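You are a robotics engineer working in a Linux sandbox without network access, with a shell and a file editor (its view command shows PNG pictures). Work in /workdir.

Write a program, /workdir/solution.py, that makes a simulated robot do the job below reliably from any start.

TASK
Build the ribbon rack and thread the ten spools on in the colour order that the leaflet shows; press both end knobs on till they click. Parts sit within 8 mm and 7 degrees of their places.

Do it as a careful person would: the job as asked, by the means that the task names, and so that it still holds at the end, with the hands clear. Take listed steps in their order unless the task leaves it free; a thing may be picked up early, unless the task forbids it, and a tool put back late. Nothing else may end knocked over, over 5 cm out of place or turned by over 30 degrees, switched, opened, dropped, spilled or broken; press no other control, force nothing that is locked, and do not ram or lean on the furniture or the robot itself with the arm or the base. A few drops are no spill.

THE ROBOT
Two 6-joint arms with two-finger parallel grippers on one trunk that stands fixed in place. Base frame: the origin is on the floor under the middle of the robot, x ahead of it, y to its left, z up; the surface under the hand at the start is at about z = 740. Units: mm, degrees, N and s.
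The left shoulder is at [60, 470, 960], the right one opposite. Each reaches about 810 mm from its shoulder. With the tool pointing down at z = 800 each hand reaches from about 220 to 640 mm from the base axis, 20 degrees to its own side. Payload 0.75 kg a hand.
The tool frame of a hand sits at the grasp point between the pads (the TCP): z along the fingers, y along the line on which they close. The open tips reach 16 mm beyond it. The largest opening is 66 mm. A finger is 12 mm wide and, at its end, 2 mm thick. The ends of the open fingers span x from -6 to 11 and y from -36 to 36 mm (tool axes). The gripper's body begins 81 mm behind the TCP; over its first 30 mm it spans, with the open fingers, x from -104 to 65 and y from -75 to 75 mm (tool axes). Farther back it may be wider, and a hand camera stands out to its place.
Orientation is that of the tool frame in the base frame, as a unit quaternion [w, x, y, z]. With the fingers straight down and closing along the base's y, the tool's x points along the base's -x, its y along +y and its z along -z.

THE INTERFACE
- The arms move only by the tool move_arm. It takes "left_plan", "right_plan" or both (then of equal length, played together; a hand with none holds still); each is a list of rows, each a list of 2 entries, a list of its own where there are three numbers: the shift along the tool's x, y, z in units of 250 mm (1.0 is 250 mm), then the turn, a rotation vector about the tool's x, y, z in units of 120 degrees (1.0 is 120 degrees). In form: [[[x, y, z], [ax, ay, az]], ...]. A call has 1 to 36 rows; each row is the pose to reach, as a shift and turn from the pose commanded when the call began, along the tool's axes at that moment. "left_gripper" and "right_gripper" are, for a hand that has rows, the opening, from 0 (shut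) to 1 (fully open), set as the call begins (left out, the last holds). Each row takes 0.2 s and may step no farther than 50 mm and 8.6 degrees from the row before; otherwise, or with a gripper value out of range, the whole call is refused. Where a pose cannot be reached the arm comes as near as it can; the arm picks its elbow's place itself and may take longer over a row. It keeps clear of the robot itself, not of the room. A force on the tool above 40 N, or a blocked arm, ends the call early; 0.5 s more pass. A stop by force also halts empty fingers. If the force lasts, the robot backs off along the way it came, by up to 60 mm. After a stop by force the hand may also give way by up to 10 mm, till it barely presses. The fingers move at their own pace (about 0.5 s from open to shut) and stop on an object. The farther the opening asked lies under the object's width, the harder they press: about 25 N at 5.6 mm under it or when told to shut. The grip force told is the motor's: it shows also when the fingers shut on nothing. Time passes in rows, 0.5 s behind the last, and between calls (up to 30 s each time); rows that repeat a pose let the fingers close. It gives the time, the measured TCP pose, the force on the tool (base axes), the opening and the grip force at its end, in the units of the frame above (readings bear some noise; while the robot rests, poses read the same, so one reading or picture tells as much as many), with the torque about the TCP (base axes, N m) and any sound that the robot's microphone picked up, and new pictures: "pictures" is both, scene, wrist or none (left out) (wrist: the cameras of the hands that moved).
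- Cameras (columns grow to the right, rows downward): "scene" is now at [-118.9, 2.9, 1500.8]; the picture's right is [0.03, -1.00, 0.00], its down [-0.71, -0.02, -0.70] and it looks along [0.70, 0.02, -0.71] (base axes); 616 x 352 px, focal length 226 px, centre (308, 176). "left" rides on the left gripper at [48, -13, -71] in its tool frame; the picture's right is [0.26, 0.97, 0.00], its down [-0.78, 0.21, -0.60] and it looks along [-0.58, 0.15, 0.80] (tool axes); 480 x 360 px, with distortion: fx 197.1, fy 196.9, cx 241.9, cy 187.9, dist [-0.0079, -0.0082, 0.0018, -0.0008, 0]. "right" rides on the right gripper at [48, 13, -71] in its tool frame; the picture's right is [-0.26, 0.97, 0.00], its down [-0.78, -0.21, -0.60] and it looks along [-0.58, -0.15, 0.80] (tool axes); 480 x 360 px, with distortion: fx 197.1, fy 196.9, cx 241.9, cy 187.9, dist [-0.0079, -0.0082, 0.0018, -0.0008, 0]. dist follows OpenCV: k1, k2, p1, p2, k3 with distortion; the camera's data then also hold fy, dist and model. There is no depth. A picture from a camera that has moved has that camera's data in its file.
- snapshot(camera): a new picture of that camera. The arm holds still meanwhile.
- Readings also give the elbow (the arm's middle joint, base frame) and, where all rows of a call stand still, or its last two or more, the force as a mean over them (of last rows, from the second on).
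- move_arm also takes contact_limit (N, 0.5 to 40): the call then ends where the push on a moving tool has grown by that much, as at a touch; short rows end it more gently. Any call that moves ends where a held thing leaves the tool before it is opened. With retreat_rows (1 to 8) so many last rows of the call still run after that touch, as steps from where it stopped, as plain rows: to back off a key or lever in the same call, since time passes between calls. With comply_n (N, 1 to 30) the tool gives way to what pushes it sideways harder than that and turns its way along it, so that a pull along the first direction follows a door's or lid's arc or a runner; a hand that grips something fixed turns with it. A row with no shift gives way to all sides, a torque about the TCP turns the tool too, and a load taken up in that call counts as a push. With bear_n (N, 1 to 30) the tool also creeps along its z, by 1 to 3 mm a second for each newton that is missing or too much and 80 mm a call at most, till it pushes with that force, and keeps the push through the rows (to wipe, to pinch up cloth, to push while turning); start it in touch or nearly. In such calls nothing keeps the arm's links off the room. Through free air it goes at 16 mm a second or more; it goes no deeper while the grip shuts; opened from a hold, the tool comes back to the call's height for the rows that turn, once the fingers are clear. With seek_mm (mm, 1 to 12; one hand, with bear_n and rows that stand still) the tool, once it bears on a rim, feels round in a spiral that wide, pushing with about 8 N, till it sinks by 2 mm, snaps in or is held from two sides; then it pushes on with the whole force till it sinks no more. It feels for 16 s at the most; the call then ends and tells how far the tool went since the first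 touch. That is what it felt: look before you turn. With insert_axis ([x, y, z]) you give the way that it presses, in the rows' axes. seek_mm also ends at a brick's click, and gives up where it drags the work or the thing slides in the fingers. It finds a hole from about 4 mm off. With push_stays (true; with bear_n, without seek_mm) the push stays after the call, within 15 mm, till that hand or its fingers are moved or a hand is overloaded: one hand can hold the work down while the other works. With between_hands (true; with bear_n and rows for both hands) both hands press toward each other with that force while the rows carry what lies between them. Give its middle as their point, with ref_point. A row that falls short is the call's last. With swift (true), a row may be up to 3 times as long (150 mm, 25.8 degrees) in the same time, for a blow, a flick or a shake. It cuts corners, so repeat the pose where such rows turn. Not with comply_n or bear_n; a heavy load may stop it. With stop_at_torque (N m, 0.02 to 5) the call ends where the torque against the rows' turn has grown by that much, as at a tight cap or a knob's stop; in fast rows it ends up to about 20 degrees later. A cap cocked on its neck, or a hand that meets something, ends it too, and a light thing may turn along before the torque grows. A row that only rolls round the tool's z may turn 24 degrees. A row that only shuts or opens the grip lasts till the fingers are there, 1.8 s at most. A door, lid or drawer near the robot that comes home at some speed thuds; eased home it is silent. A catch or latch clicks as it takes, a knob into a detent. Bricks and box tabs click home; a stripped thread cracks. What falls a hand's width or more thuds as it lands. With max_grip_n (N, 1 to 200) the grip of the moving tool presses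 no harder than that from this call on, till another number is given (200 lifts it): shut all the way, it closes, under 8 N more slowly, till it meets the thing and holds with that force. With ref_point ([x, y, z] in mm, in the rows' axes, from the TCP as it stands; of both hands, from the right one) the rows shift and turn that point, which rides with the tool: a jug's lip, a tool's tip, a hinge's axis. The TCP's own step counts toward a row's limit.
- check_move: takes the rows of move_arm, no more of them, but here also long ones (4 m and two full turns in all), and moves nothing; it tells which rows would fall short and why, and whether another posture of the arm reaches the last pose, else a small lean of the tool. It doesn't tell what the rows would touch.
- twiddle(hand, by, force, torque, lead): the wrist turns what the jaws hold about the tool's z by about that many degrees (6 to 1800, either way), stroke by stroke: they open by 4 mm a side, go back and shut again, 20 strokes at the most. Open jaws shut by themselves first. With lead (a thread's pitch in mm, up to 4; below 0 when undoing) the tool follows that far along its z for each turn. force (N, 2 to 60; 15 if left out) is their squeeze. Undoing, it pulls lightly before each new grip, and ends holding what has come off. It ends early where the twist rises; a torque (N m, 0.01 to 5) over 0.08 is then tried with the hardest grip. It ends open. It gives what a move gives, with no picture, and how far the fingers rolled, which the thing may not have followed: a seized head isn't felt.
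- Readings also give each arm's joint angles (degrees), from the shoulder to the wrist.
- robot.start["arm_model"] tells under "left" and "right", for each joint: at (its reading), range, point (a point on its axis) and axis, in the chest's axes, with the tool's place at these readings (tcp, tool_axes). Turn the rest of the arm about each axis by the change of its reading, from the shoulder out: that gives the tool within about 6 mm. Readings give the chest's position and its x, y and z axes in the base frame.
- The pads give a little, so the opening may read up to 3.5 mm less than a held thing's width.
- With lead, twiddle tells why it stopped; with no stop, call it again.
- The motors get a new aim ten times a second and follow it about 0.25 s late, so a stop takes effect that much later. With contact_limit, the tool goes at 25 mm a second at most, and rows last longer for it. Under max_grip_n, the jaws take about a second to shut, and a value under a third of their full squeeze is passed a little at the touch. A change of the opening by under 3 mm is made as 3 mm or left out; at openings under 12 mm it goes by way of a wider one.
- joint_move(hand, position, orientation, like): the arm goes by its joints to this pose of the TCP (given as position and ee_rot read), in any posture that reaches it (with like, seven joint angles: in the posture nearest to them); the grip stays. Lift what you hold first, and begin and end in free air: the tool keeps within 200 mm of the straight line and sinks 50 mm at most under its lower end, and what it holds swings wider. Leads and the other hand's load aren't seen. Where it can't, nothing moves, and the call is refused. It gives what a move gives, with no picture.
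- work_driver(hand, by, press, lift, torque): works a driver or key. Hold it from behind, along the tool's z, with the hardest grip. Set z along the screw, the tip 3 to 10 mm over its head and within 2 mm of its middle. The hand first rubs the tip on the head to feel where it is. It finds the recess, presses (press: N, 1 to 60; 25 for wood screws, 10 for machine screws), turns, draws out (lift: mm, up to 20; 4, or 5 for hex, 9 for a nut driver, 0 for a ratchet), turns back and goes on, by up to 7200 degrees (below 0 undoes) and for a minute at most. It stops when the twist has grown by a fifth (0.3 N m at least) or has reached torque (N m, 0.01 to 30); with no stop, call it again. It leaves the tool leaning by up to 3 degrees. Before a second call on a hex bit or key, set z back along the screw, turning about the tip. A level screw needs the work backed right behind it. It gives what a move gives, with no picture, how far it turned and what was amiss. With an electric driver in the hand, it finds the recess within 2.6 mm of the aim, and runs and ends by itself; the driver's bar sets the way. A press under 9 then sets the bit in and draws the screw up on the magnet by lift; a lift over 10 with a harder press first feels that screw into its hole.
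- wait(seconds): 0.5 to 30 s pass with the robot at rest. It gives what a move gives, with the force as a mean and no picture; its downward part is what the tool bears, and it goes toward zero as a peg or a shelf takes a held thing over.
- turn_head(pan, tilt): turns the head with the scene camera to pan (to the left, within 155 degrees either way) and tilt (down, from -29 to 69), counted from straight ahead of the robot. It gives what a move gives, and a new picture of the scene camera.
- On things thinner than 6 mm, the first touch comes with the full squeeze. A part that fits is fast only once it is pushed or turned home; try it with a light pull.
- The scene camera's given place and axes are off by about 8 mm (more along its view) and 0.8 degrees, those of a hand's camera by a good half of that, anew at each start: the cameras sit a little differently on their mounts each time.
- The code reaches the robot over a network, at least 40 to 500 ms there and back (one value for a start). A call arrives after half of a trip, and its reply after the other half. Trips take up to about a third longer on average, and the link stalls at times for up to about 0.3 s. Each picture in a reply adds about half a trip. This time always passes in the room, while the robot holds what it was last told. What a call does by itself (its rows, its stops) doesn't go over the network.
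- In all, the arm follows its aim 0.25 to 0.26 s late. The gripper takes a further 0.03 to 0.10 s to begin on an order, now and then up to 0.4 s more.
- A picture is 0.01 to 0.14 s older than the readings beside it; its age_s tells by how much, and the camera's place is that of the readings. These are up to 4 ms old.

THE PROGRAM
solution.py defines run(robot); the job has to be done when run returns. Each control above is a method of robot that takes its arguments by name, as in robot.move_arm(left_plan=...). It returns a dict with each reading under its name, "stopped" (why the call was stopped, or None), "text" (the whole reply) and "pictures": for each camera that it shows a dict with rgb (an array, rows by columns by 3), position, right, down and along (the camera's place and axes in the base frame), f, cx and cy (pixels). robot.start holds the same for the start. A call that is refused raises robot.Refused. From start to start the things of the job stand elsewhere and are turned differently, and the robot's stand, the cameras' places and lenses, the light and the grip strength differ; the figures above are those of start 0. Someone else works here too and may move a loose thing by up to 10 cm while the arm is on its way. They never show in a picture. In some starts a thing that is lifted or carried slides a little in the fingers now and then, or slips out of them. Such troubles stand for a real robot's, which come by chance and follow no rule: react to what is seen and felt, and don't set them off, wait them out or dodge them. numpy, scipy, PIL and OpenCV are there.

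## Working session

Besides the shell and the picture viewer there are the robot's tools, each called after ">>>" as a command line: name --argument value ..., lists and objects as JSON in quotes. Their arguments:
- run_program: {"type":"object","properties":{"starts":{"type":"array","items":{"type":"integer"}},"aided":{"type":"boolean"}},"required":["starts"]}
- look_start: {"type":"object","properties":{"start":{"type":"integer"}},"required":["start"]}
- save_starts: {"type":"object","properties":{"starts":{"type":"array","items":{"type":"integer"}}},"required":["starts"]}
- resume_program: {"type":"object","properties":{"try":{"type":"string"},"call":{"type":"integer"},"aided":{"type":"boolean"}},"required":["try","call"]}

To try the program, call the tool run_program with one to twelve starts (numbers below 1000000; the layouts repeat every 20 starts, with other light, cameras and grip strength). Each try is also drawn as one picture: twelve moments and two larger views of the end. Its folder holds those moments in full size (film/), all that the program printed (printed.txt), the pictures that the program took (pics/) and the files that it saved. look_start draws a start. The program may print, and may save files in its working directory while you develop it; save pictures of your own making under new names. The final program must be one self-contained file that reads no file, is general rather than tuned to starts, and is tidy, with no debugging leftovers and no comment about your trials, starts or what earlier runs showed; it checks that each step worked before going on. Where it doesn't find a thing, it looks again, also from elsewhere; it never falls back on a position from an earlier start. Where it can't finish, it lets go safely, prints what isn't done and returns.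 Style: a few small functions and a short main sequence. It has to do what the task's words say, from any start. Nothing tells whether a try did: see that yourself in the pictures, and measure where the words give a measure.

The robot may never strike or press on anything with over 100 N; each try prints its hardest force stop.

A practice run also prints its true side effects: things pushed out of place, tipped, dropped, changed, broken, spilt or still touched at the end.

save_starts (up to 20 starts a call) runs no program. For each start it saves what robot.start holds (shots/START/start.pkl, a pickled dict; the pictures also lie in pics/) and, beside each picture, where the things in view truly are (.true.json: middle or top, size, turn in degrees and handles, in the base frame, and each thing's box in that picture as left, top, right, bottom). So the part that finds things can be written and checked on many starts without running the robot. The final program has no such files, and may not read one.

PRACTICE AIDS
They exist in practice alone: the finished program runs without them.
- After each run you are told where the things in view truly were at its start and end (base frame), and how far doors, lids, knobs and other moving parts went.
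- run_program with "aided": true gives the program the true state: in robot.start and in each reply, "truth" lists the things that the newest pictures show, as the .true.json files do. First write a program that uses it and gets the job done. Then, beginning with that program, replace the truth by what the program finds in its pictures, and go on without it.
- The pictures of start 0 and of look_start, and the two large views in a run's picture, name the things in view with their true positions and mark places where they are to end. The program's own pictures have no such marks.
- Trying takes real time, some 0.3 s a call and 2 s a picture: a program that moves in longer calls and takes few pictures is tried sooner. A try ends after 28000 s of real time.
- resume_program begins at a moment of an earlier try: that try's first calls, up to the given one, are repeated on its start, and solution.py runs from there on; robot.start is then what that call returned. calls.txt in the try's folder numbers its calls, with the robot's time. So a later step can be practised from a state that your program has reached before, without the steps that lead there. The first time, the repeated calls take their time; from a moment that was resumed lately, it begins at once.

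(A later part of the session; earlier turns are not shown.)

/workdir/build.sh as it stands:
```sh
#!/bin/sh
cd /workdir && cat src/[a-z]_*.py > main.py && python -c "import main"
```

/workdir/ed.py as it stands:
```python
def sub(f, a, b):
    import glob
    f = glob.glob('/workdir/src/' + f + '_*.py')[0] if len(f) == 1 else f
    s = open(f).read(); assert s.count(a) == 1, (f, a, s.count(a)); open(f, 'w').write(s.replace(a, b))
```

```bash
cd /workdir && python - <<'E'
from ed import sub
sub('d', '''self.opening, self.force = reply[self.side + "_opening"], np.array(reply[self.side + "_contact_force"])''', '''self.opening = reply[self.side + "_opening"]''')
E
./build.sh; grep -n "force" main.py | head -40; sed -n 1,420p main.py
```

```text
1002:    def lean(self, force, point):
1003:        """What the command needs on top, for a force that the tool exerts at a world point."""
1005:        return np.degrees(force @ (moves[:3] + np.cross(moves[3:].T, point).T)) / 1000 / STIFFNESS
1007:    def press(self, force, point):
1008:        lean = self.lean(force, point)
1011:    def pushes(self, way, forces):
1012:        """The commands for some forces along a way, along which the tool is to move on a little."""
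1015:        forces = forces[..., None]
1016:        return self.standing() + np.minimum(forces / 14, 1) * start + forces * self.lean(way, self.tool.pose[:3, 3])
1942:    forces = np.minimum.outer((12, 17, 22, 27, 31, 31), 6.2 * np.array([1, 2, 3, 4, 5, 5, 4, 3, 2, 1, 0]))
1943:    for left, right in zip(bench.left.pushes(-way, forces), bench.right.pushes(way, forces)):
"""Builds the ribbon rack of the leaflet with two arms.

The kit, its parts and both arms form one tree of frames. A Kalman filter fits the edges of their
models to the hand cameras' pictures, which also calibrates the arms. A planner picks hand and grasp
for each part, and each step is checked in new pictures. Units are mm, degrees and N.
"""
import contextlib
import functools
import itertools

import cv2
import numpy as np
from numpy.linalg import inv, norm, solve
from scipy.linalg import block_diag
from scipy.spatial import ConvexHull
from scipy.spatial.transform import Rotation

# ---------------------------------------------------------------- poses

X, Y, Z = np.eye(3)
RANDOM = np.random.default_rng(0)


def pose(place=(0, 0, 0), turn=(0, 0, 0)):
    """4 x 4 pose(s) from place(s) and rotation vector(s)."""
    place, turn = np.broadcast_arrays(np.asarray(place, float), np.asarray(turn, float))
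    T = np.zeros(place.shape[:-1] + (4, 4))
    matrices = Rotation.from_rotvec(np.radians(turn).reshape(-1, 3)).as_matrix()
    T[..., :3, :3] = matrices.reshape(place.shape + (3,))
    T[..., :3, 3] = place
    T[..., 3, 3] = 1
    return T


def stepped(steps):
    """Pose(s) from shift and turn in one vector."""
    return pose(steps[..., :3], steps[..., 3:])


def turned(axis, angles):
    return pose(turn=np.multiply.outer(angles, axis))


def placed(T, points):
    return np.asarray(points) @ np.swapaxes(T[..., :3, :3], -1, -2) + T[..., None, :3, 3]


def gap(A, B):
    """Shift and turn from B to A, along the axes of B."""
    D = inv(B) @ A
    return np.r_[D[:3, 3], Rotation.from_matrix(D[:3, :3]).as_rotvec(degrees=True)]


def combinations(*choices):
    return np.array(list(itertools.product(*choices)))


def unit(v):
    return v / np.maximum(norm(v, axis=-1, keepdims=True), 1e-9)


def angle(a, b):
    return np.degrees(np.arccos(np.clip(np.sum(unit(a) * unit(b), -1), -1, 1)))


def twists(T):
    """The world twists (6 x 6, mm and rad) of unit shifts and turns along a frame's own axes."""
    R, spin = T[:3, :3], np.radians(T[:3, :3])
    return np.block([[R, np.cross(T[:3, 3], spin.T).T], [np.zeros((3, 3)), spin]])


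# ---------------------------------------------------------------- shapes

# Each paint: mean and spread of log(red / green), log(blue / green) and log brightness.
PAINTS = {
    "any": (0, 0, 0, 9, 9, 9),
    "mat": (.09, .22, 0, .03, .05, .45),
    "wood": (.22, -.29, .1, .06, .09, .55),
    "slot": (.27, -.32, -.3, .06, .09, .5),
    "white": (.02, -.02, .4, .04, .05, .45),
    "hole": (.03, -.03, -.5, .2, .2, .8),
    "steel": (.01, .02, .35, .05, .07, .6),
    "brown": (.28, -.16, -.5, .07, .09, .45),
    "bore": (.28, -.1, -2.1, .15, .15, .6),
    "card": (.03, -.02, .4, .07, .08, .6),
    "hand": (0, 0, -1, .1, .1, .6),
    "red": (.95, .03, -.3, .28, .1, .55),
    "orange": (.54, -.68, 0, .12, .25, .55),
    "yellow": (.13, -.95, .15, .07, .3, .6),
    "green": (-.58, -.53, -.1, .17, .16, .55),
    "teal": (-.75, .04, -.1, .25, .06, .55),
    "blue": (-.38, .55, -.1, .16, .14, .55),
    "purple": (.38, .64, -.1, .12, .15, .55),
    "pink": (.49, .28, .3, .11, .07, .55),
    "grey": (-.02, .04, .2, .045, .05, .45),
    "black": (0, .04, -.75, .06, .07, .45),
}
PAINT = {name: k for k, name in enumerate(PAINTS)}
PAINT_MEAN, PAINT_SPREAD = np.hsplit(np.array(list(PAINTS.values()), float), 2)


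class Shape:
    def __init__(self, paint, corners):
        self.paint, self.corners = PAINT[paint], np.array(corners, float)
        self.middle = (self.corners.min(0) + self.corners.max(0)) / 2
        self.bound = norm(self.corners - self.middle, axis=1).max()


class Block(Shape):
    """A convex polyhedron. Its edges carry a sample every `pitch` mm, or none."""

    def __init__(self, paint, corners, pitch=4):
        super().__init__(paint, corners)
        hull = ConvexHull(self.corners)
        self.planes = np.unique(hull.equations.round(6), axis=0)
        self.points, self.tangents = np.zeros((2, 0, 3))
        for face, others in enumerate(hull.neighbors if pitch else []):
            for k, other in enumerate(others):
                if face < other and hull.equations[face, :3] @ hull.equations[other, :3] < .95:
                    a, b = self.corners[np.delete(hull.simplices[face], k)]
                    count = int(norm(b - a) / pitch) + 1
                    along = (np.arange(count)[:, None] + .5) / count
                    self.points = np.vstack([self.points, a + along * (b - a)])
                    self.tangents = np.vstack([self.tangents, [unit(b - a)] * count])

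    def edges(self, eye):
        return self.points, self.tangents

    def hit(self, eye, rays):
        """How far each ray goes to this shape, and which face it meets."""
        slope = rays @ self.planes[:, :3].T + 1e-12
        reach = -(self.planes[:, :3] @ eye + self.planes[:, 3]) / slope
        entries = np.where(slope < 0, reach, -np.inf)
        enter, leave = entries.max(1), np.where(slope > 0, reach, np.inf).min(1)
        return np.where((enter > 0) & (enter < leave), enter, np.inf), entries.argmax(1)

    def distance(self, points):
        return (points @ self.planes[:, :3].T + self.planes[:, 3]).max(-1)


class Drum(Shape):
    """A cylinder whose axis runs along y."""

    def __init__(self, paint, radius, ends, x=0., z=0.):
        self.radius, self.ends, self.axis = radius, ends, np.array([x, 0, z])
        ring = turned(Y, np.linspace(0, 360, int(12 + radius), endpoint=False))[:, :3, 0]
        super().__init__(paint, np.vstack([self.axis + radius * ring + y * Y for y in ends]))
        self.tangents = np.tile(np.cross(ring, Y), (2, 1))
        self.stations = np.linspace(*ends, int((ends[1] - ends[0]) / 3) + 2)[1:-1, None] * Y

    def edges(self, eye):
        out = (eye - self.axis) * (1, 0, 1)
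        lean = min(self.radius / norm(out), 1)
        sides = [unit(out) * lean + np.cross(unit(out), Y) * s * np.sqrt(1 - lean ** 2) for s in (1, -1)]
        points = np.vstack([self.corners] + [self.axis + self.radius * s + self.stations for s in sides])
        return points, np.vstack([self.tangents, np.tile(Y, (2 * len(self.stations), 1))])

    def hit(self, eye, rays):
        flat, start = rays[:, ::2], (eye - self.axis)[::2]
        square = (flat ** 2).sum(1) + 1e-12
        middle = -(flat @ start) / square
        half = middle ** 2 - (start @ start - self.radius ** 2) / square
        chord = np.sqrt(np.maximum(half, 0))
        caps = np.sort((np.array(self.ends) - eye[1]) / (rays[:, 1:2] + 1e-12), 1)
        enter, leave = np.maximum(middle - chord, caps[:, 0]), np.minimum(middle + chord, caps[:, 1])
        return np.where((half > 0) & (enter > 0) & (enter < leave), enter, np.inf), enter == caps[:, 0]

    def distance(self, points):
        out = norm((points - self.axis)[..., ::2], axis=-1) - self.radius
        return np.maximum(out, np.maximum(self.ends[0] - points[..., 1], points[..., 1] - self.ends[1]))


def box(paint, x, y, z, pitch=4):
    return Block(paint, list(itertools.product(x, y, z)), pitch)


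def around(middle, half):
    return middle - half, middle + half


def loft(paint, sections, pitch=None):
    """A block through rectangles, each given as (z, x range, y range)."""
    return Block(paint, [(x, y, z) for z, xs, ys in sections for x in xs for y in ys], pitch)


# ---------------------------------------------------------------- the kit

# The kit's frame lies on the mat under the middle of the slot; y runs along the rods to their heads.
TABLE_HEIGHT, MAT_THICKNESS = 740, 9
MAT = (-224.8, 134.2), (-351, 212.6)
BASE, BASE_TOP = ((-83.8, 83.8), (-152.9, 34.8)), 27.4
SLOT, SLOT_FLOOR = (around(0, 70.55), around(0, 21.35)), 6.5
SPOOL_RAILS = {-170: (-337, -189.2), -87: (-337, -189.2), -4: (-337, -245), 79: (-337, -245)}
ROD_RESTS = [(x, y) for x in (-133.4, -189.4) for y in (-104.2, -1)]
HOLES, HOLE_HEIGHT, UPRIGHT_HALF, ROD_DROOP = {"far": 43, "near": -43}, 69.2, 21, .8
ROD_LENGTH, HEAD_LENGTH, TIE_HALF, KNOB_HALF, KNOB_BORE = 169.7, 19, 3.8, 10, 14
SPOOL_WIDTH, SPOOL_PLAY, KNOB_WIDTH = 20, 3.3, 24

# The leaflet's colours on each rod, from the upright outward.
COLOUR_ORDER = {"near": ("red", "orange", "yellow", "green", "teal"),
                "far": ("blue", "purple", "pink", "grey", "black")}

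# Where the kit's rails hold each part, which is where it is looked for first.
SPOOL_HOMES = {"green": (-170, -319), "black": (-170, -263), "orange": (-170, -207), "purple": (-87, -319),
               "teal": (-87, -263), "grey": (-87, -207), "yellow": (-4, -319), "blue": (-4, -263),
               "red": (79, -319), "pink": (79, -263)}
ROD_HOMES = {"far": (-133.4, 21.3, 18), "near": (-189.4, 21.3, 18)}
KNOB_HOMES = {"far": (-150.2, 109.2, 11.9), "near": (-150.2, 172.2, 11.9)}
UPRIGHT_HOME, TIE_HOME = (4.8, 93.2, 0), (4.8, 176, 16)


def kit_shapes():
    shapes = [box("mat", *MAT, (-.1, 0), 6)]
    for side in (1, -1):
        shapes += [box("wood", around(x + side * 18.6, 2.9), y, (0, 5.2)) for x, y in SPOOL_RAILS.items()]
        shapes += [box("wood", around(x + side * 8.85, 3.45), around(y, 4.8), (0, 17.8)) for x, y in ROD_RESTS]
        shapes += [box("wood", around(KNOB_HOMES["far"][0] + side * 12.55, 2.85), (86, 195.6), (0, 4)),
                   box("wood", around(TIE_HOME[0], 25), around(TIE_HOME[1] + side * 7.55, 2.95), (0, 7.9))]
    return shapes


def room_shapes():
    """What the hands keep clear of besides the kit: the table, the leaflets and the kits next to this one."""
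    return [box("any", (-260, 400), (-900, 700), (-60, -MAT_THICKNESS), None), box("any", *MAT, (-60, 0), None),
            loft("any", [(-9, (155, 330), (-900, 700)), (250, (275, 330), (-900, 700))]),
            box("any", (-180, 160), (290, 700), (-9, 50), None), box("any", (-180, 160), (-900, -420), (-9, 30), None)]


def trunk_shapes():
    """The robot's own body, in the world's frame."""
    return [box("any", (-200, 172), around(0, 750), (0, 840), None)]


def within(points, ranges):
    return np.all([(low < points[:, k]) & (points[:, k] < high) for k, (low, high) in enumerate(ranges)], axis=0)


def base_shapes():
    return [box("wood", *BASE, (0, BASE_TOP)), box("slot", *SLOT, around(BASE_TOP, .02))]


def upright_shapes():
    return [box("white", around(0, 69.9), around(0, 20.9), (0, 96.9))] + [
        Drum("hole", 6.2, around(0, 20.92), x, HOLE_HEIGHT) for x in HOLES.values()]


def tie_shapes():
    return [box("white", around(0, 60), around(0, 3.8), around(0, 15.9))] + [
        Drum("hole", 7.3, around(0, 3.82), x) for x in HOLES.values()]


def rod_shapes():
    return [Drum("steel", 5.5, (-167.7, 0)), Drum("brown", 11.1, (0, .8)), Drum("brown", 11.9, (.8, 16.4)),
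            Drum("brown", 9.4, (16.4, 19))]


def knob_shapes():
    return [Drum("brown", 9.6, (-10.3, -7.9)), Drum("brown", 11.9, (-7.9, 9)), Drum("brown", 11.1, (9, 9.8)),
            Drum("bore", 7, (7, 9.82))]


def spool_shapes(colour):
    return [Drum(colour, 22.7, around(0, 8.5)), Drum("card", 24, (-10.1, -8.5)), Drum("card", 24, (8.5, 10.1)),
            Drum(colour, 19.9, around(0, 10.12)), Drum("card", 12, around(0, 10.14)),
            Drum("hole", 8.8, around(0, 10.16))]


# A finger's cross-sections in the tool frame, with y counted outward from its pad.
FINGER = [(16, (-3, 7), (0, 2)), (-20, (-15, 16), (3.7, 17)), (-55, (-29, 28), (7.7, 25)), (-81, (-25, 25), (8.5, 25))]


@functools.cache
def hand_shapes(opening):
    shapes = [box("hand", (-36, 22), around(0, 75), (-110, -81), None),
              box("hand", (-38, 30), around(0, 30), (-225, -110), None),
              box("hand", (-115, -58), around(0, 22), (-148, -88), None),
              box("hand", (40, 66), around(0, 30), (-100, -76), None)]
    for side in (1, -1):
        sections = [(z, x, side * np.add(y, opening / 2)) for z, x, y in FINGER]
        shapes += [loft("hand", sections[:2]), loft("hand", sections[1:])]
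    return shapes


def cast(shapes, eye, rays):
    """For each unit ray: how far it goes to the nearest shape, the paint there and a number for the face."""
    reach, paint, face = np.full(len(rays), np.inf), np.zeros(len(rays), int), np.zeros(len(rays), int)
    for shape in shapes:
        toward = shape.middle - eye
        clear = toward @ toward - shape.bound ** 2
        near = np.flatnonzero(rays @ toward > (np.sqrt(clear) if clear > 0 else -np.inf))
        if len(near):
            length, side = shape.hit(eye, rays[near])
            first = length < reach[near]
            near = near[first]
            reach[near], paint[near], face[near] = length[first], shape.paint, side[first]
    return reach, paint, face


def edges_of(shapes, eye):
    """Points on the edges and outlines of some shapes as an eye sees them, and the edges' directions there."""
    return [np.vstack(column) for column in zip(*[shape.edges(eye) for shape in shapes])]


def skin(shapes, pitch):
    """Points on the outside of some shapes, the way that each faces and its paint."""
    corners = np.vstack([shape.corners for shape in shapes])
    low, size = corners.min(0), np.ptp(corners, axis=0)
    counts = np.maximum(np.round(size / pitch), 2)
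    grid = combinations(*[(np.arange(n) + .5) / n for n in counts]) * size + low
    found = []
    for axis, side in itertools.product(range(3), (1, -1)):
        outward = side * np.eye(3)[axis]
        eye = low + size / 2 + 1e5 * outward
        rays = unit(grid[grid[:, axis] == grid[0, axis]] - eye)
        reach, paint, _ = cast(shapes, eye, rays)
        met = np.isfinite(reach)
        area = np.prod(np.delete(size / counts, axis))
        found.append((eye + rays[met] * reach[met, None], np.tile(area * outward, (met.sum(), 1)), paint[met]))
    return [np.concatenate(column) for column in zip(*found)]


# ---------------------------------------------------------------- what is believed

class Frame:
    """A node of the tree. Six numbers of the filter's state correct its pose within its parent."""

    def __init__(self, name, parent, local=np.eye(4), shapes=()):
        self.name, self.parent, self.local, self.shapes = name, parent, local, shapes

    @property
    def pose(self):
        return self.parent.pose @ self.local if self.parent else self.local

    def twists(self):
        return twists(self.pose)

    def correct(self, step):
        self.local = self.local @ stepped(step)

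    def rides_on(self, other):
        return self is other or self.parent is not None and self.parent.rides_on(other)

    def distance(self, points):
        """How far world points lie outside this frame's shapes."""
        points = placed(inv(self.pose), points)
        return np.min([shape.distance(points) for shape in self.shapes], axis=0)


class Camera(Frame):
    """A camera's frame, with the colour casts of its pictures so far."""

    def __init__(self, name, parent, local=np.eye(4)):
        super().__init__(name, parent, local)
        self.casts = []


def spread(mm, degrees):
    return np.r_[np.broadcast_to(mm, 3), np.broadcast_to(degrees, 3)].astype(float)


class Belief:
    """All frames and the covariance of their errors."""

    def __init__(self):
        self.frames, self.cov = [], np.zeros((0, 0))

    def add(self, frame, doubt):
        self.frames.append(frame)
        self.cov = block_diag(self.cov, np.diag(np.square(doubt)))
        return frame

    def span(self, frame):
        start = 6 * self.frames.index(frame)
        return slice(start, start + 6)

    def jacobian(self, frame):
        """The world twist of a frame for each number of the state."""
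        J = np.zeros((6, len(self.cov)))
        while frame:
            J[:, self.span(frame)] = frame.twists()
            frame = frame.parent
        return J

    def relative(self, frame, other):
        """The same as seen from another frame, as shifts and turns along the first one's axes."""
        return solve(twists(frame.pose), self.jacobian(frame) - self.jacobian(other))

    def correct(self, step):
        for frame, part in zip(self.frames, step.reshape(-1, 6)):
            if part.any():
                frame.correct(part)

    def save(self):
        return [dict(vars(frame)) for frame in self.frames]

    def restore(self, saved):
        for frame, values in zip(self.frames, saved):
            vars(frame).update(values)

    def loosen(self, frame, doubt, keep=1., axes=None):
        """Adds doubt about a frame, along its own axes or others, after scaling down the doubt that there was."""
        span = self.span(frame)
        self.cov[span] *= keep
        self.cov[:, span] *= keep
        steps = doubt * (np.eye(6) if axes is None else solve(twists(frame.pose), twists(axes)))
        self.cov[span, span] += steps @ steps.T

    def attach(self, frame, parent):
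        """Lets a frame ride on another parent from now on."""
        change = np.eye(len(self.cov))
        change[self.span(frame)] = self.relative(frame, parent)
        self.cov = change @ self.cov @ change.T
        frame.local, frame.parent = inv(parent.pose) @ frame.pose, parent

    def put(self, frame, T, doubt):
        frame.local = inv(frame.parent.pose) @ T if frame.parent else T
        self.loosen(frame, doubt, keep=0)

    def bodies(self):
        return [frame for frame in self.frames if frame.shapes]
```

```bash
cd /workdir && sed -n 420,830p main.py
```

```text
        return [frame for frame in self.frames if frame.shapes]


def render(bodies, eye, rays):
    """Casts rays at several bodies: reach, paint and face of what each meets first."""
    nearest = cast([], eye, rays)
    for k, body in enumerate(bodies):
        T = body.pose
        reach, paint, face = cast(body.shapes, (eye - T[:3, 3]) @ T[:3, :3], rays @ T[:3, :3])
        first = reach < nearest[0]
        for whole, part in zip(nearest, (reach, paint, face + 100 * k)):
            whole[first] = part[first]
    return nearest


# ---------------------------------------------------------------- pictures

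def tint(rgb):
    """Colours as log(red / green), log(blue / green) and log brightness."""
    level = np.log(rgb + 6)
    return np.stack([level[..., 0] - level[..., 1], level[..., 2] - level[..., 1], level.mean(-1)], -1)


def likeness(tints, paint):
    """How well tints suit a paint, from 0 to 1. Darkness counts less, since it may be shade."""
    off = (tints - PAINT_MEAN[paint]) / PAINT_SPREAD[paint]
    off[..., 2] *= np.where(off[..., 2] < 0, .6, 1)
    return np.exp(-(off ** 2).sum(-1) / 3)


def camera_pose(shot):
    T = np.eye(4)
    T[:3, :3] = Rotation.from_matrix(np.transpose([shot["right"], shot["down"], shot["along"]])).as_matrix()
    T[:3, 3] = shot["position"]
    return T


class Picture:
    """One picture with its lens and its colour cast."""
    STEP = 3

    def __init__(self, shot, camera):
        self.camera, self.rgb = camera, shot["rgb"].astype(np.float32)
        self.size = np.array(self.rgb.shape[1::-1])
        self.focal = np.array([shot["f"], shot.get("fy", shot["f"])])
        self.centre = np.array([shot["cx"], shot["cy"]]) - .5
        self.dist = np.array(shot.get("dist", np.zeros(5)), float)
        self.pose, self.casts = camera.pose, camera.casts
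        tints = self.coarse()[1].reshape(-1, 3)
        bright = tints[tints[:, 2] > np.median(tints[:, 2]) - .3]
        self.cast = np.median(self.casts, axis=0) if self.casts else np.median(bright, axis=0) - (.02, -.02, .25)

    def project(self, points):
        """The pixels of world points; those behind the camera fall outside the picture."""
        seen = (points - self.pose[:3, 3]) @ self.pose[:3, :3]
        x, y = np.moveaxis(np.clip(seen[..., :2] / np.maximum(seen[..., 2:], 1e-6), -2, 2), -1, 0)
        k1, k2, p1, p2, k3 = self.dist
        r = np.minimum(x * x + y * y, 3)
        radial = 1 + r * (k1 + r * (k2 + r * k3))
        return self.centre + self.focal * np.stack([x * radial + 2 * p1 * x * y + p2 * (r + 2 * x * x),
                                                    y * radial + 2 * p2 * x * y + p1 * (r + 2 * y * y)], -1)

    def inside(self, pixels, border=3):
        return ((pixels > border) & (pixels < self.size - 1 - border)).all(-1)

    def colours(self, pixels):
        if not pixels.size:
            return np.zeros(pixels.shape[:2] + (3,))
        return cv2.remap(self.rgb, pixels.astype(np.float32), None, cv2.INTER_LINEAR,
                         borderMode=cv2.BORDER_REPLICATE)

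    def coarse(self):
        """A thinned grid of pixels: their rays in the world and their tints."""
        pixels = np.stack(np.meshgrid(*[np.arange(1., n, self.STEP) for n in self.size]), -1)
        flat = cv2.undistortPoints(((pixels - self.centre) / self.focal).reshape(-1, 1, 2), np.eye(3), self.dist)
        rays = unit(np.c_[flat[:, 0], np.ones(len(flat))]) @ self.pose[:3, :3].T
        return rays, tint(cv2.blur(self.rgb, (self.STEP, self.STEP))[1::self.STEP, 1::self.STEP])

    def balance(self, bodies):
        """Takes the cast from the mat, where enough of it shows. Its hue is the same in all of a camera's pictures."""
        rays, tints = self.coarse()
        paint = render(bodies, self.pose[:3, 3], rays[::7])[1]
        mat = tints.reshape(-1, 3)[::7][paint == PAINT["mat"]]
        if len(mat) > 30:
            self.casts = self.camera.casts + [np.median(mat, axis=0) - PAINT_MEAN[PAINT["mat"]]]
            self.cast = np.r_[np.median(self.casts, axis=0)[:2], self.casts[-1][2]]


class Evidence:
    """What a picture says for poses of one body: colours that nothing else explains, and outlines."""

    def __init__(self, picture, body, others):
        self.picture, self.body, self.others, picture.pose = picture, body, others, picture.camera.pose
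        rays, tints = picture.coarse()
        tints = tints - picture.cast
        depth, paint, _ = (a.reshape(tints.shape[:2]) for a in render(others, picture.pose[:3, 3], rays))
        explained = np.where(paint == PAINT["any"], .3, likeness(tints, paint))
        self.depth, self.gain = depth, np.zeros((len(PAINTS),) + depth.shape)
        for own in np.unique(body.skin[2]):
            self.gain[own] = cv2.GaussianBlur(likeness(tints, own) - explained, (0, 0), .6)
        smooth = cv2.GaussianBlur(np.log(picture.rgb + 20), (0, 0), .8)
        slope = cv2.Sobel(smooth, -1, 1, 0) + 1j * cv2.Sobel(smooth, -1, 0, 1)
        grain = (slope ** 2).sum(-1) / ((abs(slope) ** 2).sum(-1) + .05)
        self.grain = cv2.GaussianBlur(grain.real, (0, 0), 1) + 1j * cv2.GaussianBlur(grain.imag, (0, 0), 1)

    def sample(self, points):
        """Pixels of points, their cells in the thinned grid, and whether they are in sight."""
        exact = self.picture.project(points)
        pixels = np.clip(exact, 0, self.picture.size - 2)
        cells = tuple(np.moveaxis((pixels[..., ::-1] + .5) // Picture.STEP, -1, 0).astype(int))
        near = norm(points - self.picture.pose[:3, 3], axis=-1) < self.depth[cells] + 10
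        return pixels, cells, near & self.picture.inside(exact)

    def colour(self, poses, every=1):
        """The gain in colour and the area in sight, both as shares of the area that faces the camera."""
        points, normals, paints = (column[::every] for column in self.body.skin)
        points = placed(poses, points)
        area = np.maximum(np.sum((self.picture.pose[:3, 3] - points) @ poses[:, :3, :3] * normals, -1), 0)
        area /= area.sum(-1, keepdims=True) + 1e-9
        _, cells, seen = self.sample(points)
        return (area * seen * self.gain[(paints,) + cells]).sum(-1), (area * seen).sum(-1)

    def relief(self, poses):
        """How well the darker paints on each face of the body, such as a bore, lie on darker pixels."""
        points, normals, paints = self.body.skin
        due, alike = PAINT_MEAN[paints, 2], normals @ normals.T > 0
        due = due - alike @ due / alike.sum(1)
        points = placed(poses, points)
        area = np.maximum(np.sum(unit(self.picture.pose[:3, 3] - points) @ poses[:, :3, :3] * normals, -1), 0)
        pixels, _, seen = self.sample(points)
        weights = area * due * (seen | (area * due == 0)).all(-1, keepdims=True) / area.sum(-1, keepdims=True)
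        return (weights * (tint(self.picture.colours(pixels))[..., 2] - .2 * due)).sum(-1)

    def outline(self, poses, every=1):
        """How well the picture's edges run along those of the body, from -1 to 1."""
        eye = placed(inv(poses[0]), self.picture.pose[None, :3, 3])[0]
        points, tangents = edges_of(self.body.model, eye)
        some = np.linspace(0, len(points) - 1, 140 // every).astype(int)
        pixels, _, seen = self.sample(placed(poses, points[some]))
        run = unit(self.picture.project(placed(poses, points[some] + tangents[some] / 10)) - pixels) @ (1, 1j)
        grain = self.grain[tuple(np.moveaxis(pixels[..., ::-1] + .5, -1, 0).astype(int))]
        return (-(grain * run.conj() ** 2).real * seen).mean(-1)


def merit(evidences, poses, every=1):
    """What several pictures say for each pose, by the part of the body that they show."""
    total, sight = 0, .7
    for evidence in evidences:
        gain, seen = evidence.colour(poses, every)
        total, sight = total + gain + evidence.outline(poses, every), sight + seen
    return total / sight


def sift(evidences, poses):
    """The best pose near some poses, by keeping ever fewer of them and shaking those."""
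    for count, every, jitter in ((3000, 23, 4), (500, 7, 2.5), (120, 3, 1.5), (80, 1, 1), (60, 1, .5)):
        poses = poses[np.argsort(-merit(evidences, poses, every))[:count]]
        steps = RANDOM.normal(size=(3, count, 6)) * spread(jitter, (jitter / 5, jitter / 5, jitter))
        shaken = pose(poses[:, :3, 3] + steps[..., :3], steps[..., 3:]) @ pose(-poses[:, :3, 3]) @ poses
        poses = np.concatenate([poses, *shaken])
    return poses[merit(evidences, poses).argmax()]


def climb(score, cov, count=200, rounds=9):
    """The step that scores best within a Gaussian doubt, by the cross-entropy method."""
    values, vectors = np.linalg.eigh(cov)
    scale = vectors * np.sqrt(np.maximum(values, 0))
    mean, shape = np.zeros(len(cov)), 1.5 * np.eye(len(cov))
    for _ in range(rounds):
        draws = RANDOM.multivariate_normal(mean, shape, count)
        best = draws[np.argsort(.002 * (draws ** 2).sum(1) - score(draws @ scale.T))[:count // 8]]
        mean, shape = best.mean(0), .8 * np.cov(best.T) + .2 * shape
    return scale @ mean


# ---------------------------------------------------------------- fitting edges

class Edges:
    """The samples of model edges that a picture should show, and the picture's edge beside each."""
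    CREASED, WEIGHTS = [PAINT["white"], PAINT["wood"]], (2, 2, .35)

    def __init__(self, picture, bodies, wanted):
        self.picture, self.wanted, eye = picture, wanted, picture.pose[:3, 3]
        found = []
        for k, body in enumerate(wanted):
            T = body.pose
            points, tangents = edges_of(body.shapes, (eye - T[:3, 3]) @ T[:3, :3])
            found.append((np.full(len(points), k), points, placed(T, points), tangents @ T[:3, :3].T))
        owner, local, points, tangents = (np.concatenate(column) for column in zip(*found))
        rays = unit(points - eye)
        across = np.cross(rays, tangents)
        keep = picture.inside(picture.project(points), 5) & (norm(across, axis=1) > .12)
        owner, local, points, rays, across = owner[keep], local[keep], points[keep], rays[keep], unit(across[keep])
        beside = unit(rays + np.array([-1.4, -.15, .15, 1.4])[:, None, None] * across / picture.focal[0])
        reach, paint, face = (a.reshape(4, -1) for a in render(bodies, eye, beside.reshape(-1, 3)))
        keep = (reach[1:3].max(0) > norm(points - eye, axis=1) - .6) & (paint != PAINT["hand"]).all(0)
        hands = [body for body in bodies if body.shapes[0].paint == PAINT["hand"]]
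        for side in (-6, 6):
            keep &= np.isinf(render(hands, eye, unit(rays + side * across / picture.focal[0]))[0])
        keep &= (paint[0] == paint[1]) & (paint[2] == paint[3])
        contrast = norm((PAINT_MEAN[paint[0]] - PAINT_MEAN[paint[3]]) * self.WEIGHTS, axis=1) > .15
        keep &= np.where(paint[0] == paint[3], (face[0] != face[3]) & np.isin(paint[0], self.CREASED),
                         contrast | (paint[0] * paint[3] == PAINT["any"]))
        self.outward = (np.sign(np.minimum(reach[3], 1e4) - np.minimum(reach[0], 1e4)) * (paint[0] != paint[3]))[keep]
        self.owner, self.local, self.paints = owner[keep], local[keep], paint[::3, keep, None]
        self.pixels = picture.project(points[keep])
        self.tolerance = np.maximum(.5 * picture.focal[0] / norm(points[keep] - eye, axis=1), 1)
        run = unit(picture.project(points[keep] + np.cross(across[keep], rays[keep]) / 10) - self.pixels)
        self.normals = run[:, ::-1] * (-1, 1)

    def match(self, reach):
        """Looks up to `reach` pixels to each side of each sample for an edge between the right colours."""
        offsets = np.arange(-21, 22) / 2
        line = self.pixels[:, None] + offsets[:, None] * self.normals[:, None]
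        run = self.normals[:, None, ::-1] * (1, -1)
        rgb = np.mean([self.picture.colours(line + k * run) for k in (-.8, 0, .8)], axis=0)
        tints, offsets = tint(rgb) - self.picture.cast, offsets[4:-4]
        steep = norm(rgb[:, 6:-2] - rgb[:, 2:-6], axis=2)
        before, after = self.paints
        change = tints[:, 8:] - tints[:, :-8]
        due = unit((PAINT_MEAN[after] - PAINT_MEAN[before]) * self.WEIGHTS)
        known = (before != after) & (before * after != 0)
        fit = np.where(known, np.maximum((unit(change * self.WEIGHTS) * due).sum(2), 0), 1)
        fit *= np.tanh(norm(change * (2, 2, 1), axis=2) / .4) * np.exp(-.5 * (offsets / reach[:, None]) ** 2)
        fit *= (.25 + likeness(tints[:, :-8], before)) * (.25 + likeness(tints[:, 8:], after))
        peaks = (steep[:, 1:-1] >= steep[:, :-2]) & (steep[:, 1:-1] > np.maximum(steep[:, 2:], 6))
        fit = fit[:, 1:-1] * peaks * (abs(offsets[1:-1]) <= reach[:, None])
        rows, best = np.arange(len(fit)), fit.argmax(1)
        left, top, right = (steep[rows, best + k] for k in range(3))
        shift = offsets[best + 1] + np.clip(.25 * (left - right) / np.minimum(left - 2 * top + right, -1e-6), -1, 1)
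        self.found = self.pixels + shift[:, None] * self.normals
        self.weights = np.where(fit[rows, best] > .08, np.minimum(fit[rows, best], 1), 0)

    def linear(self, k, body):
        """For one body's samples: which they are, their pixels per world twist, and how far off each lies."""
        own = np.flatnonzero(self.owner == k)
        points = placed(body.pose, self.local[own])
        pixels = self.picture.project(points + np.vstack([np.zeros(3), .01 * np.eye(3)])[:, None])
        slope = 100 * ((pixels[1:] - pixels[0]) * self.normals[own]).sum(-1).T
        return own, np.c_[slope, np.cross(points, slope)], ((self.found[own] - pixels[0]) * self.normals[own]).sum(1)


def polish(evidences, T):
    """Fits a lying body's pose to its edges in several pictures. Returns that pose and a score for it."""
    for reach in (3., 2., 1.5):
        body = Frame("candidate", None, T, evidences[0].body.model)
        information, pull, found = np.diag((.05, .05, 2, 2, 2, .02)), np.zeros(6), [False]
        for evidence in evidences:
            edges = Edges(evidence.picture, evidence.others + [body], [body])
            edges.match(np.full(len(edges.owner), reach))
            _, rows, miss = edges.linear(0, body)
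            rows = rows @ twists(pose(T[:3, 3]))
            weighted = rows.T * edges.weights / (1 + miss ** 2)
            information, pull = information + weighted @ rows, pull + weighted @ miss
            found += list((edges.weights > 0) & (abs(miss) < edges.tolerance))
        step = solve(information, pull)
        T = pose(T[:3, 3] + step[:3], step[3:]) @ pose(-T[:3, 3]) @ T
    return T, np.mean(found) + (merit(evidences, T[None]) + sum(e.relief(T[None]) for e in evidences))[0]


class Fit:
    """One update of the filter by one picture. `agreement` tells for each body how many of its edge
    samples were due in the picture and which share of them was found."""

    def __init__(self, belief, picture):
        self.belief, self.picture, self.before = belief, picture, belief.save()
        self.state = self.result = np.zeros(len(belief.cov))
        self.cov, self.searched = belief.cov.copy(), False
        self.agreement, self.colour, self.present, self.absent = {}, {}, set(), set()

    def move(self, state):
        self.belief.restore(self.before)
        self.belief.correct(state)
        self.state, self.picture.pose = state, self.picture.camera.pose

    def doubt(self, body):
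        """How many pixels the body may lie from where it is drawn."""
        points = placed(body.pose, body.skin[0][::5])
        points = points[self.picture.inside(self.picture.project(points), -20)]
        J = self.belief.jacobian(body) - self.belief.jacobian(self.picture.camera)
        moves = np.dstack([np.zeros((len(points), 1, 1)) + np.eye(3), np.cross(points[:, None], np.eye(3))])
        mm = np.sqrt(np.einsum("nij,jk,nik->n", moves, J @ self.cov @ J.T, moves))
        pixels = mm / norm(points - self.picture.pose[:3, 3], axis=1) * self.picture.focal[0]
        return np.median(pixels) if len(points) else 0

    def search(self, body):
        """Brings a body near its place in the picture, from wherever the doubt allows."""
        others = [other for other in self.belief.bodies() if not other.rides_on(body)]
        evidence = Evidence(self.picture, body, others)
        J = self.belief.relative(body, self.picture.camera)
        cov = J @ self.cov @ J.T
        step = climb(lambda steps: merit([evidence], body.pose @ stepped(steps)), cov)
        self.move(self.state + self.cov @ J.T @ solve(cov + 1e-6 * np.eye(6), step))

    def solve(self, edges, scale, ignored=()):
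        """One Gauss-Newton step toward the matched edges."""
        prior = self.belief.cov
        information, pull = np.zeros_like(prior), np.zeros(len(prior))
        camera = self.belief.jacobian(self.picture.camera)
        for k, body in enumerate(edges.wanted):
            own, rows, miss = edges.linear(k, body)
            weights = edges.weights[own] / (1 + (miss / scale[own]) ** 2) ** 1.5
            if body not in ignored:
                found = (weights > 0) & (abs(miss) < edges.tolerance[own])
                self.agreement[body] = len(own), found.sum() / max(len(own), 1)
            if len(own) > 5 and body not in ignored:
                weights *= 4 / (1 + weights.sum() / 50)
                J = self.belief.jacobian(body) - camera
                swell = weights * edges.outward[own]  # blur may widen or narrow the whole outline
                weighted = rows.T * weights - np.outer(rows.T @ swell, swell) / (swell @ edges.outward[own] + 10)
                information += J.T @ weighted @ rows @ J
                pull += J.T @ weighted @ miss
        cov = solve(np.eye(len(prior)) + prior @ information, prior)
        self.cov = (cov + cov.T) / 2
        self.move(self.cov @ (pull + information @ self.state))

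    def refine(self, wanted):
        """Fits some bodies by their edges. Those that the picture doesn't bear out are left as they were."""
        doubts = np.clip([2.5 * self.doubt(body) for body in wanted], 3, 8)
        for share in (1, .6, .3):
            edges = Edges(self.picture, self.belief.bodies(), wanted)
            reach = np.maximum(share * doubts, 2)[edges.owner]
            edges.match(reach)
            for sharpness in (2, 3, 4):
                self.solve(edges, reach / sharpness)
        self.solve(edges, reach / 3, [body for body in wanted if self.agreement[body][1] < .4])

    def run(self, kit, parts):
        """Works out the update and leaves the belief as it was."""
        self.searched = self.doubt(kit) > 4
        if self.searched:
            self.search(kit)
            self.picture.balance(self.belief.bodies())
            self.refine([kit, parts[0]])
        self.picture.balance(self.belief.bodies())
        for part in parts:
            if self.doubt(part) > 5:
                self.search(part)
        self.refine([kit] + parts)
        self.judge()
        self.result = self.state
        self.move(0 * self.state)
        return self

    def apply(self):
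        self.move(self.result)
        self.belief.cov = self.cov
        return self

    def tally(self, part):
        """How many samples were due, and how many were found, on a part and on all that rides on it."""
        return sum(np.array([count, count * share])
                   for body, (count, share) in self.agreement.items() if body.rides_on(part))

    def judge(self):
        """Sorts the bodies that should show clearly into those that are there and those that are not."""
        bodies = self.belief.bodies()
        rays, tints = self.picture.coarse()
        _, paint, face = render(bodies, self.picture.pose[:3, 3], rays)
        alike = likeness(tints.reshape(-1, 3) - self.picture.cast, paint)
        for body, (count, share) in self.agreement.items():
            cells = (face // 100 == bodies.index(body)) & (paint != PAINT["any"])
            if count >= 15 and cells.sum() >= 10:
                self.colour[body] = colour = alike[cells].mean()
                if share >= .4 and colour > .35:
                    self.present.add(body)
                elif share < .3 or colour < .25:
                    self.absent.add(body)


# ---------------------------------------------------------------- the arms

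UPPER_ARM, FOREARM, WRIST = np.array([59.55, 0, 299.95]), 300, 199.75
JOINT_AXES = np.array([Z, Y, Y, X, Y, X])
LINKS = [np.eye(4), np.eye(4), pose(UPPER_ARM, -90 * Y), np.eye(4), pose(FOREARM * X), np.eye(4)]
TOOL = pose(WRIST * X, 90 * Y)
LOWEST, HIGHEST = np.array([(-100, -50, 22, -168, 12, -168), (100, 69.5, 150, 168, 115, 168)])
LEVERS = np.array([9, 9, 6, 2.5, 3.5, 1.5])  # about how many mm a degree of each joint counts for
STIFFNESS = np.array([1.35, 4.5, 5, 1.1, 1.2, 1.2])  # N m a degree
FOREARM_SHAPES = [box("hand", (-50, 345), around(0, 45), around(0, 45), None)]
SIDES = "left", "right"
OPEN = 66


class Failure(Exception):
    """A step did not work out."""


def chain(angles):
    """The frames of the six joints and of the tool, seen from the shoulder."""
    frames, T = [], np.eye(4)
    for link, axis, turn in zip(LINKS, JOINT_AXES, np.moveaxis(angles, -1, 0)):
        T = T @ link @ turned(axis, turn)
        frames.append(T)
    return frames + [T @ TOOL]


def joint_angles(T):
    """The inverse of chain, elbow up and wrist bent forward. Too far a pose gets a straight elbow."""
    T = T @ inv(TOOL)
    x, y, z = np.moveaxis(T[..., :3, 3], -1, 0)
    upper, offset = norm(UPPER_ARM), np.arctan2(*UPPER_ARM[::2])
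    span = np.minimum(norm(T[..., :3, 3], axis=-1), upper + FOREARM - 1e-6)
    rise = np.arccos(np.clip((upper ** 2 + span ** 2 - FOREARM ** 2) / (2 * upper * span), -1, 1))
    bend = np.arccos(np.clip((span ** 2 - upper ** 2 - FOREARM ** 2) / (2 * upper * FOREARM), -1, 1))
    arm = np.degrees([np.arctan2(y, x), np.arctan2(np.hypot(x, y), z) - rise - offset, bend + offset])
    W = inv(turned(Z, arm[0]) @ turned(Y, arm[1] + arm[2] - 90)) @ T
    wrist = [np.arctan2(W[..., 1, 0], -W[..., 2, 0]), np.arccos(np.clip(W[..., 0, 0], -1, 1)),
             np.arctan2(W[..., 0, 1], W[..., 0, 2])]
    return np.moveaxis(np.concatenate([arm, np.degrees(wrist)]), 0, -1)
```

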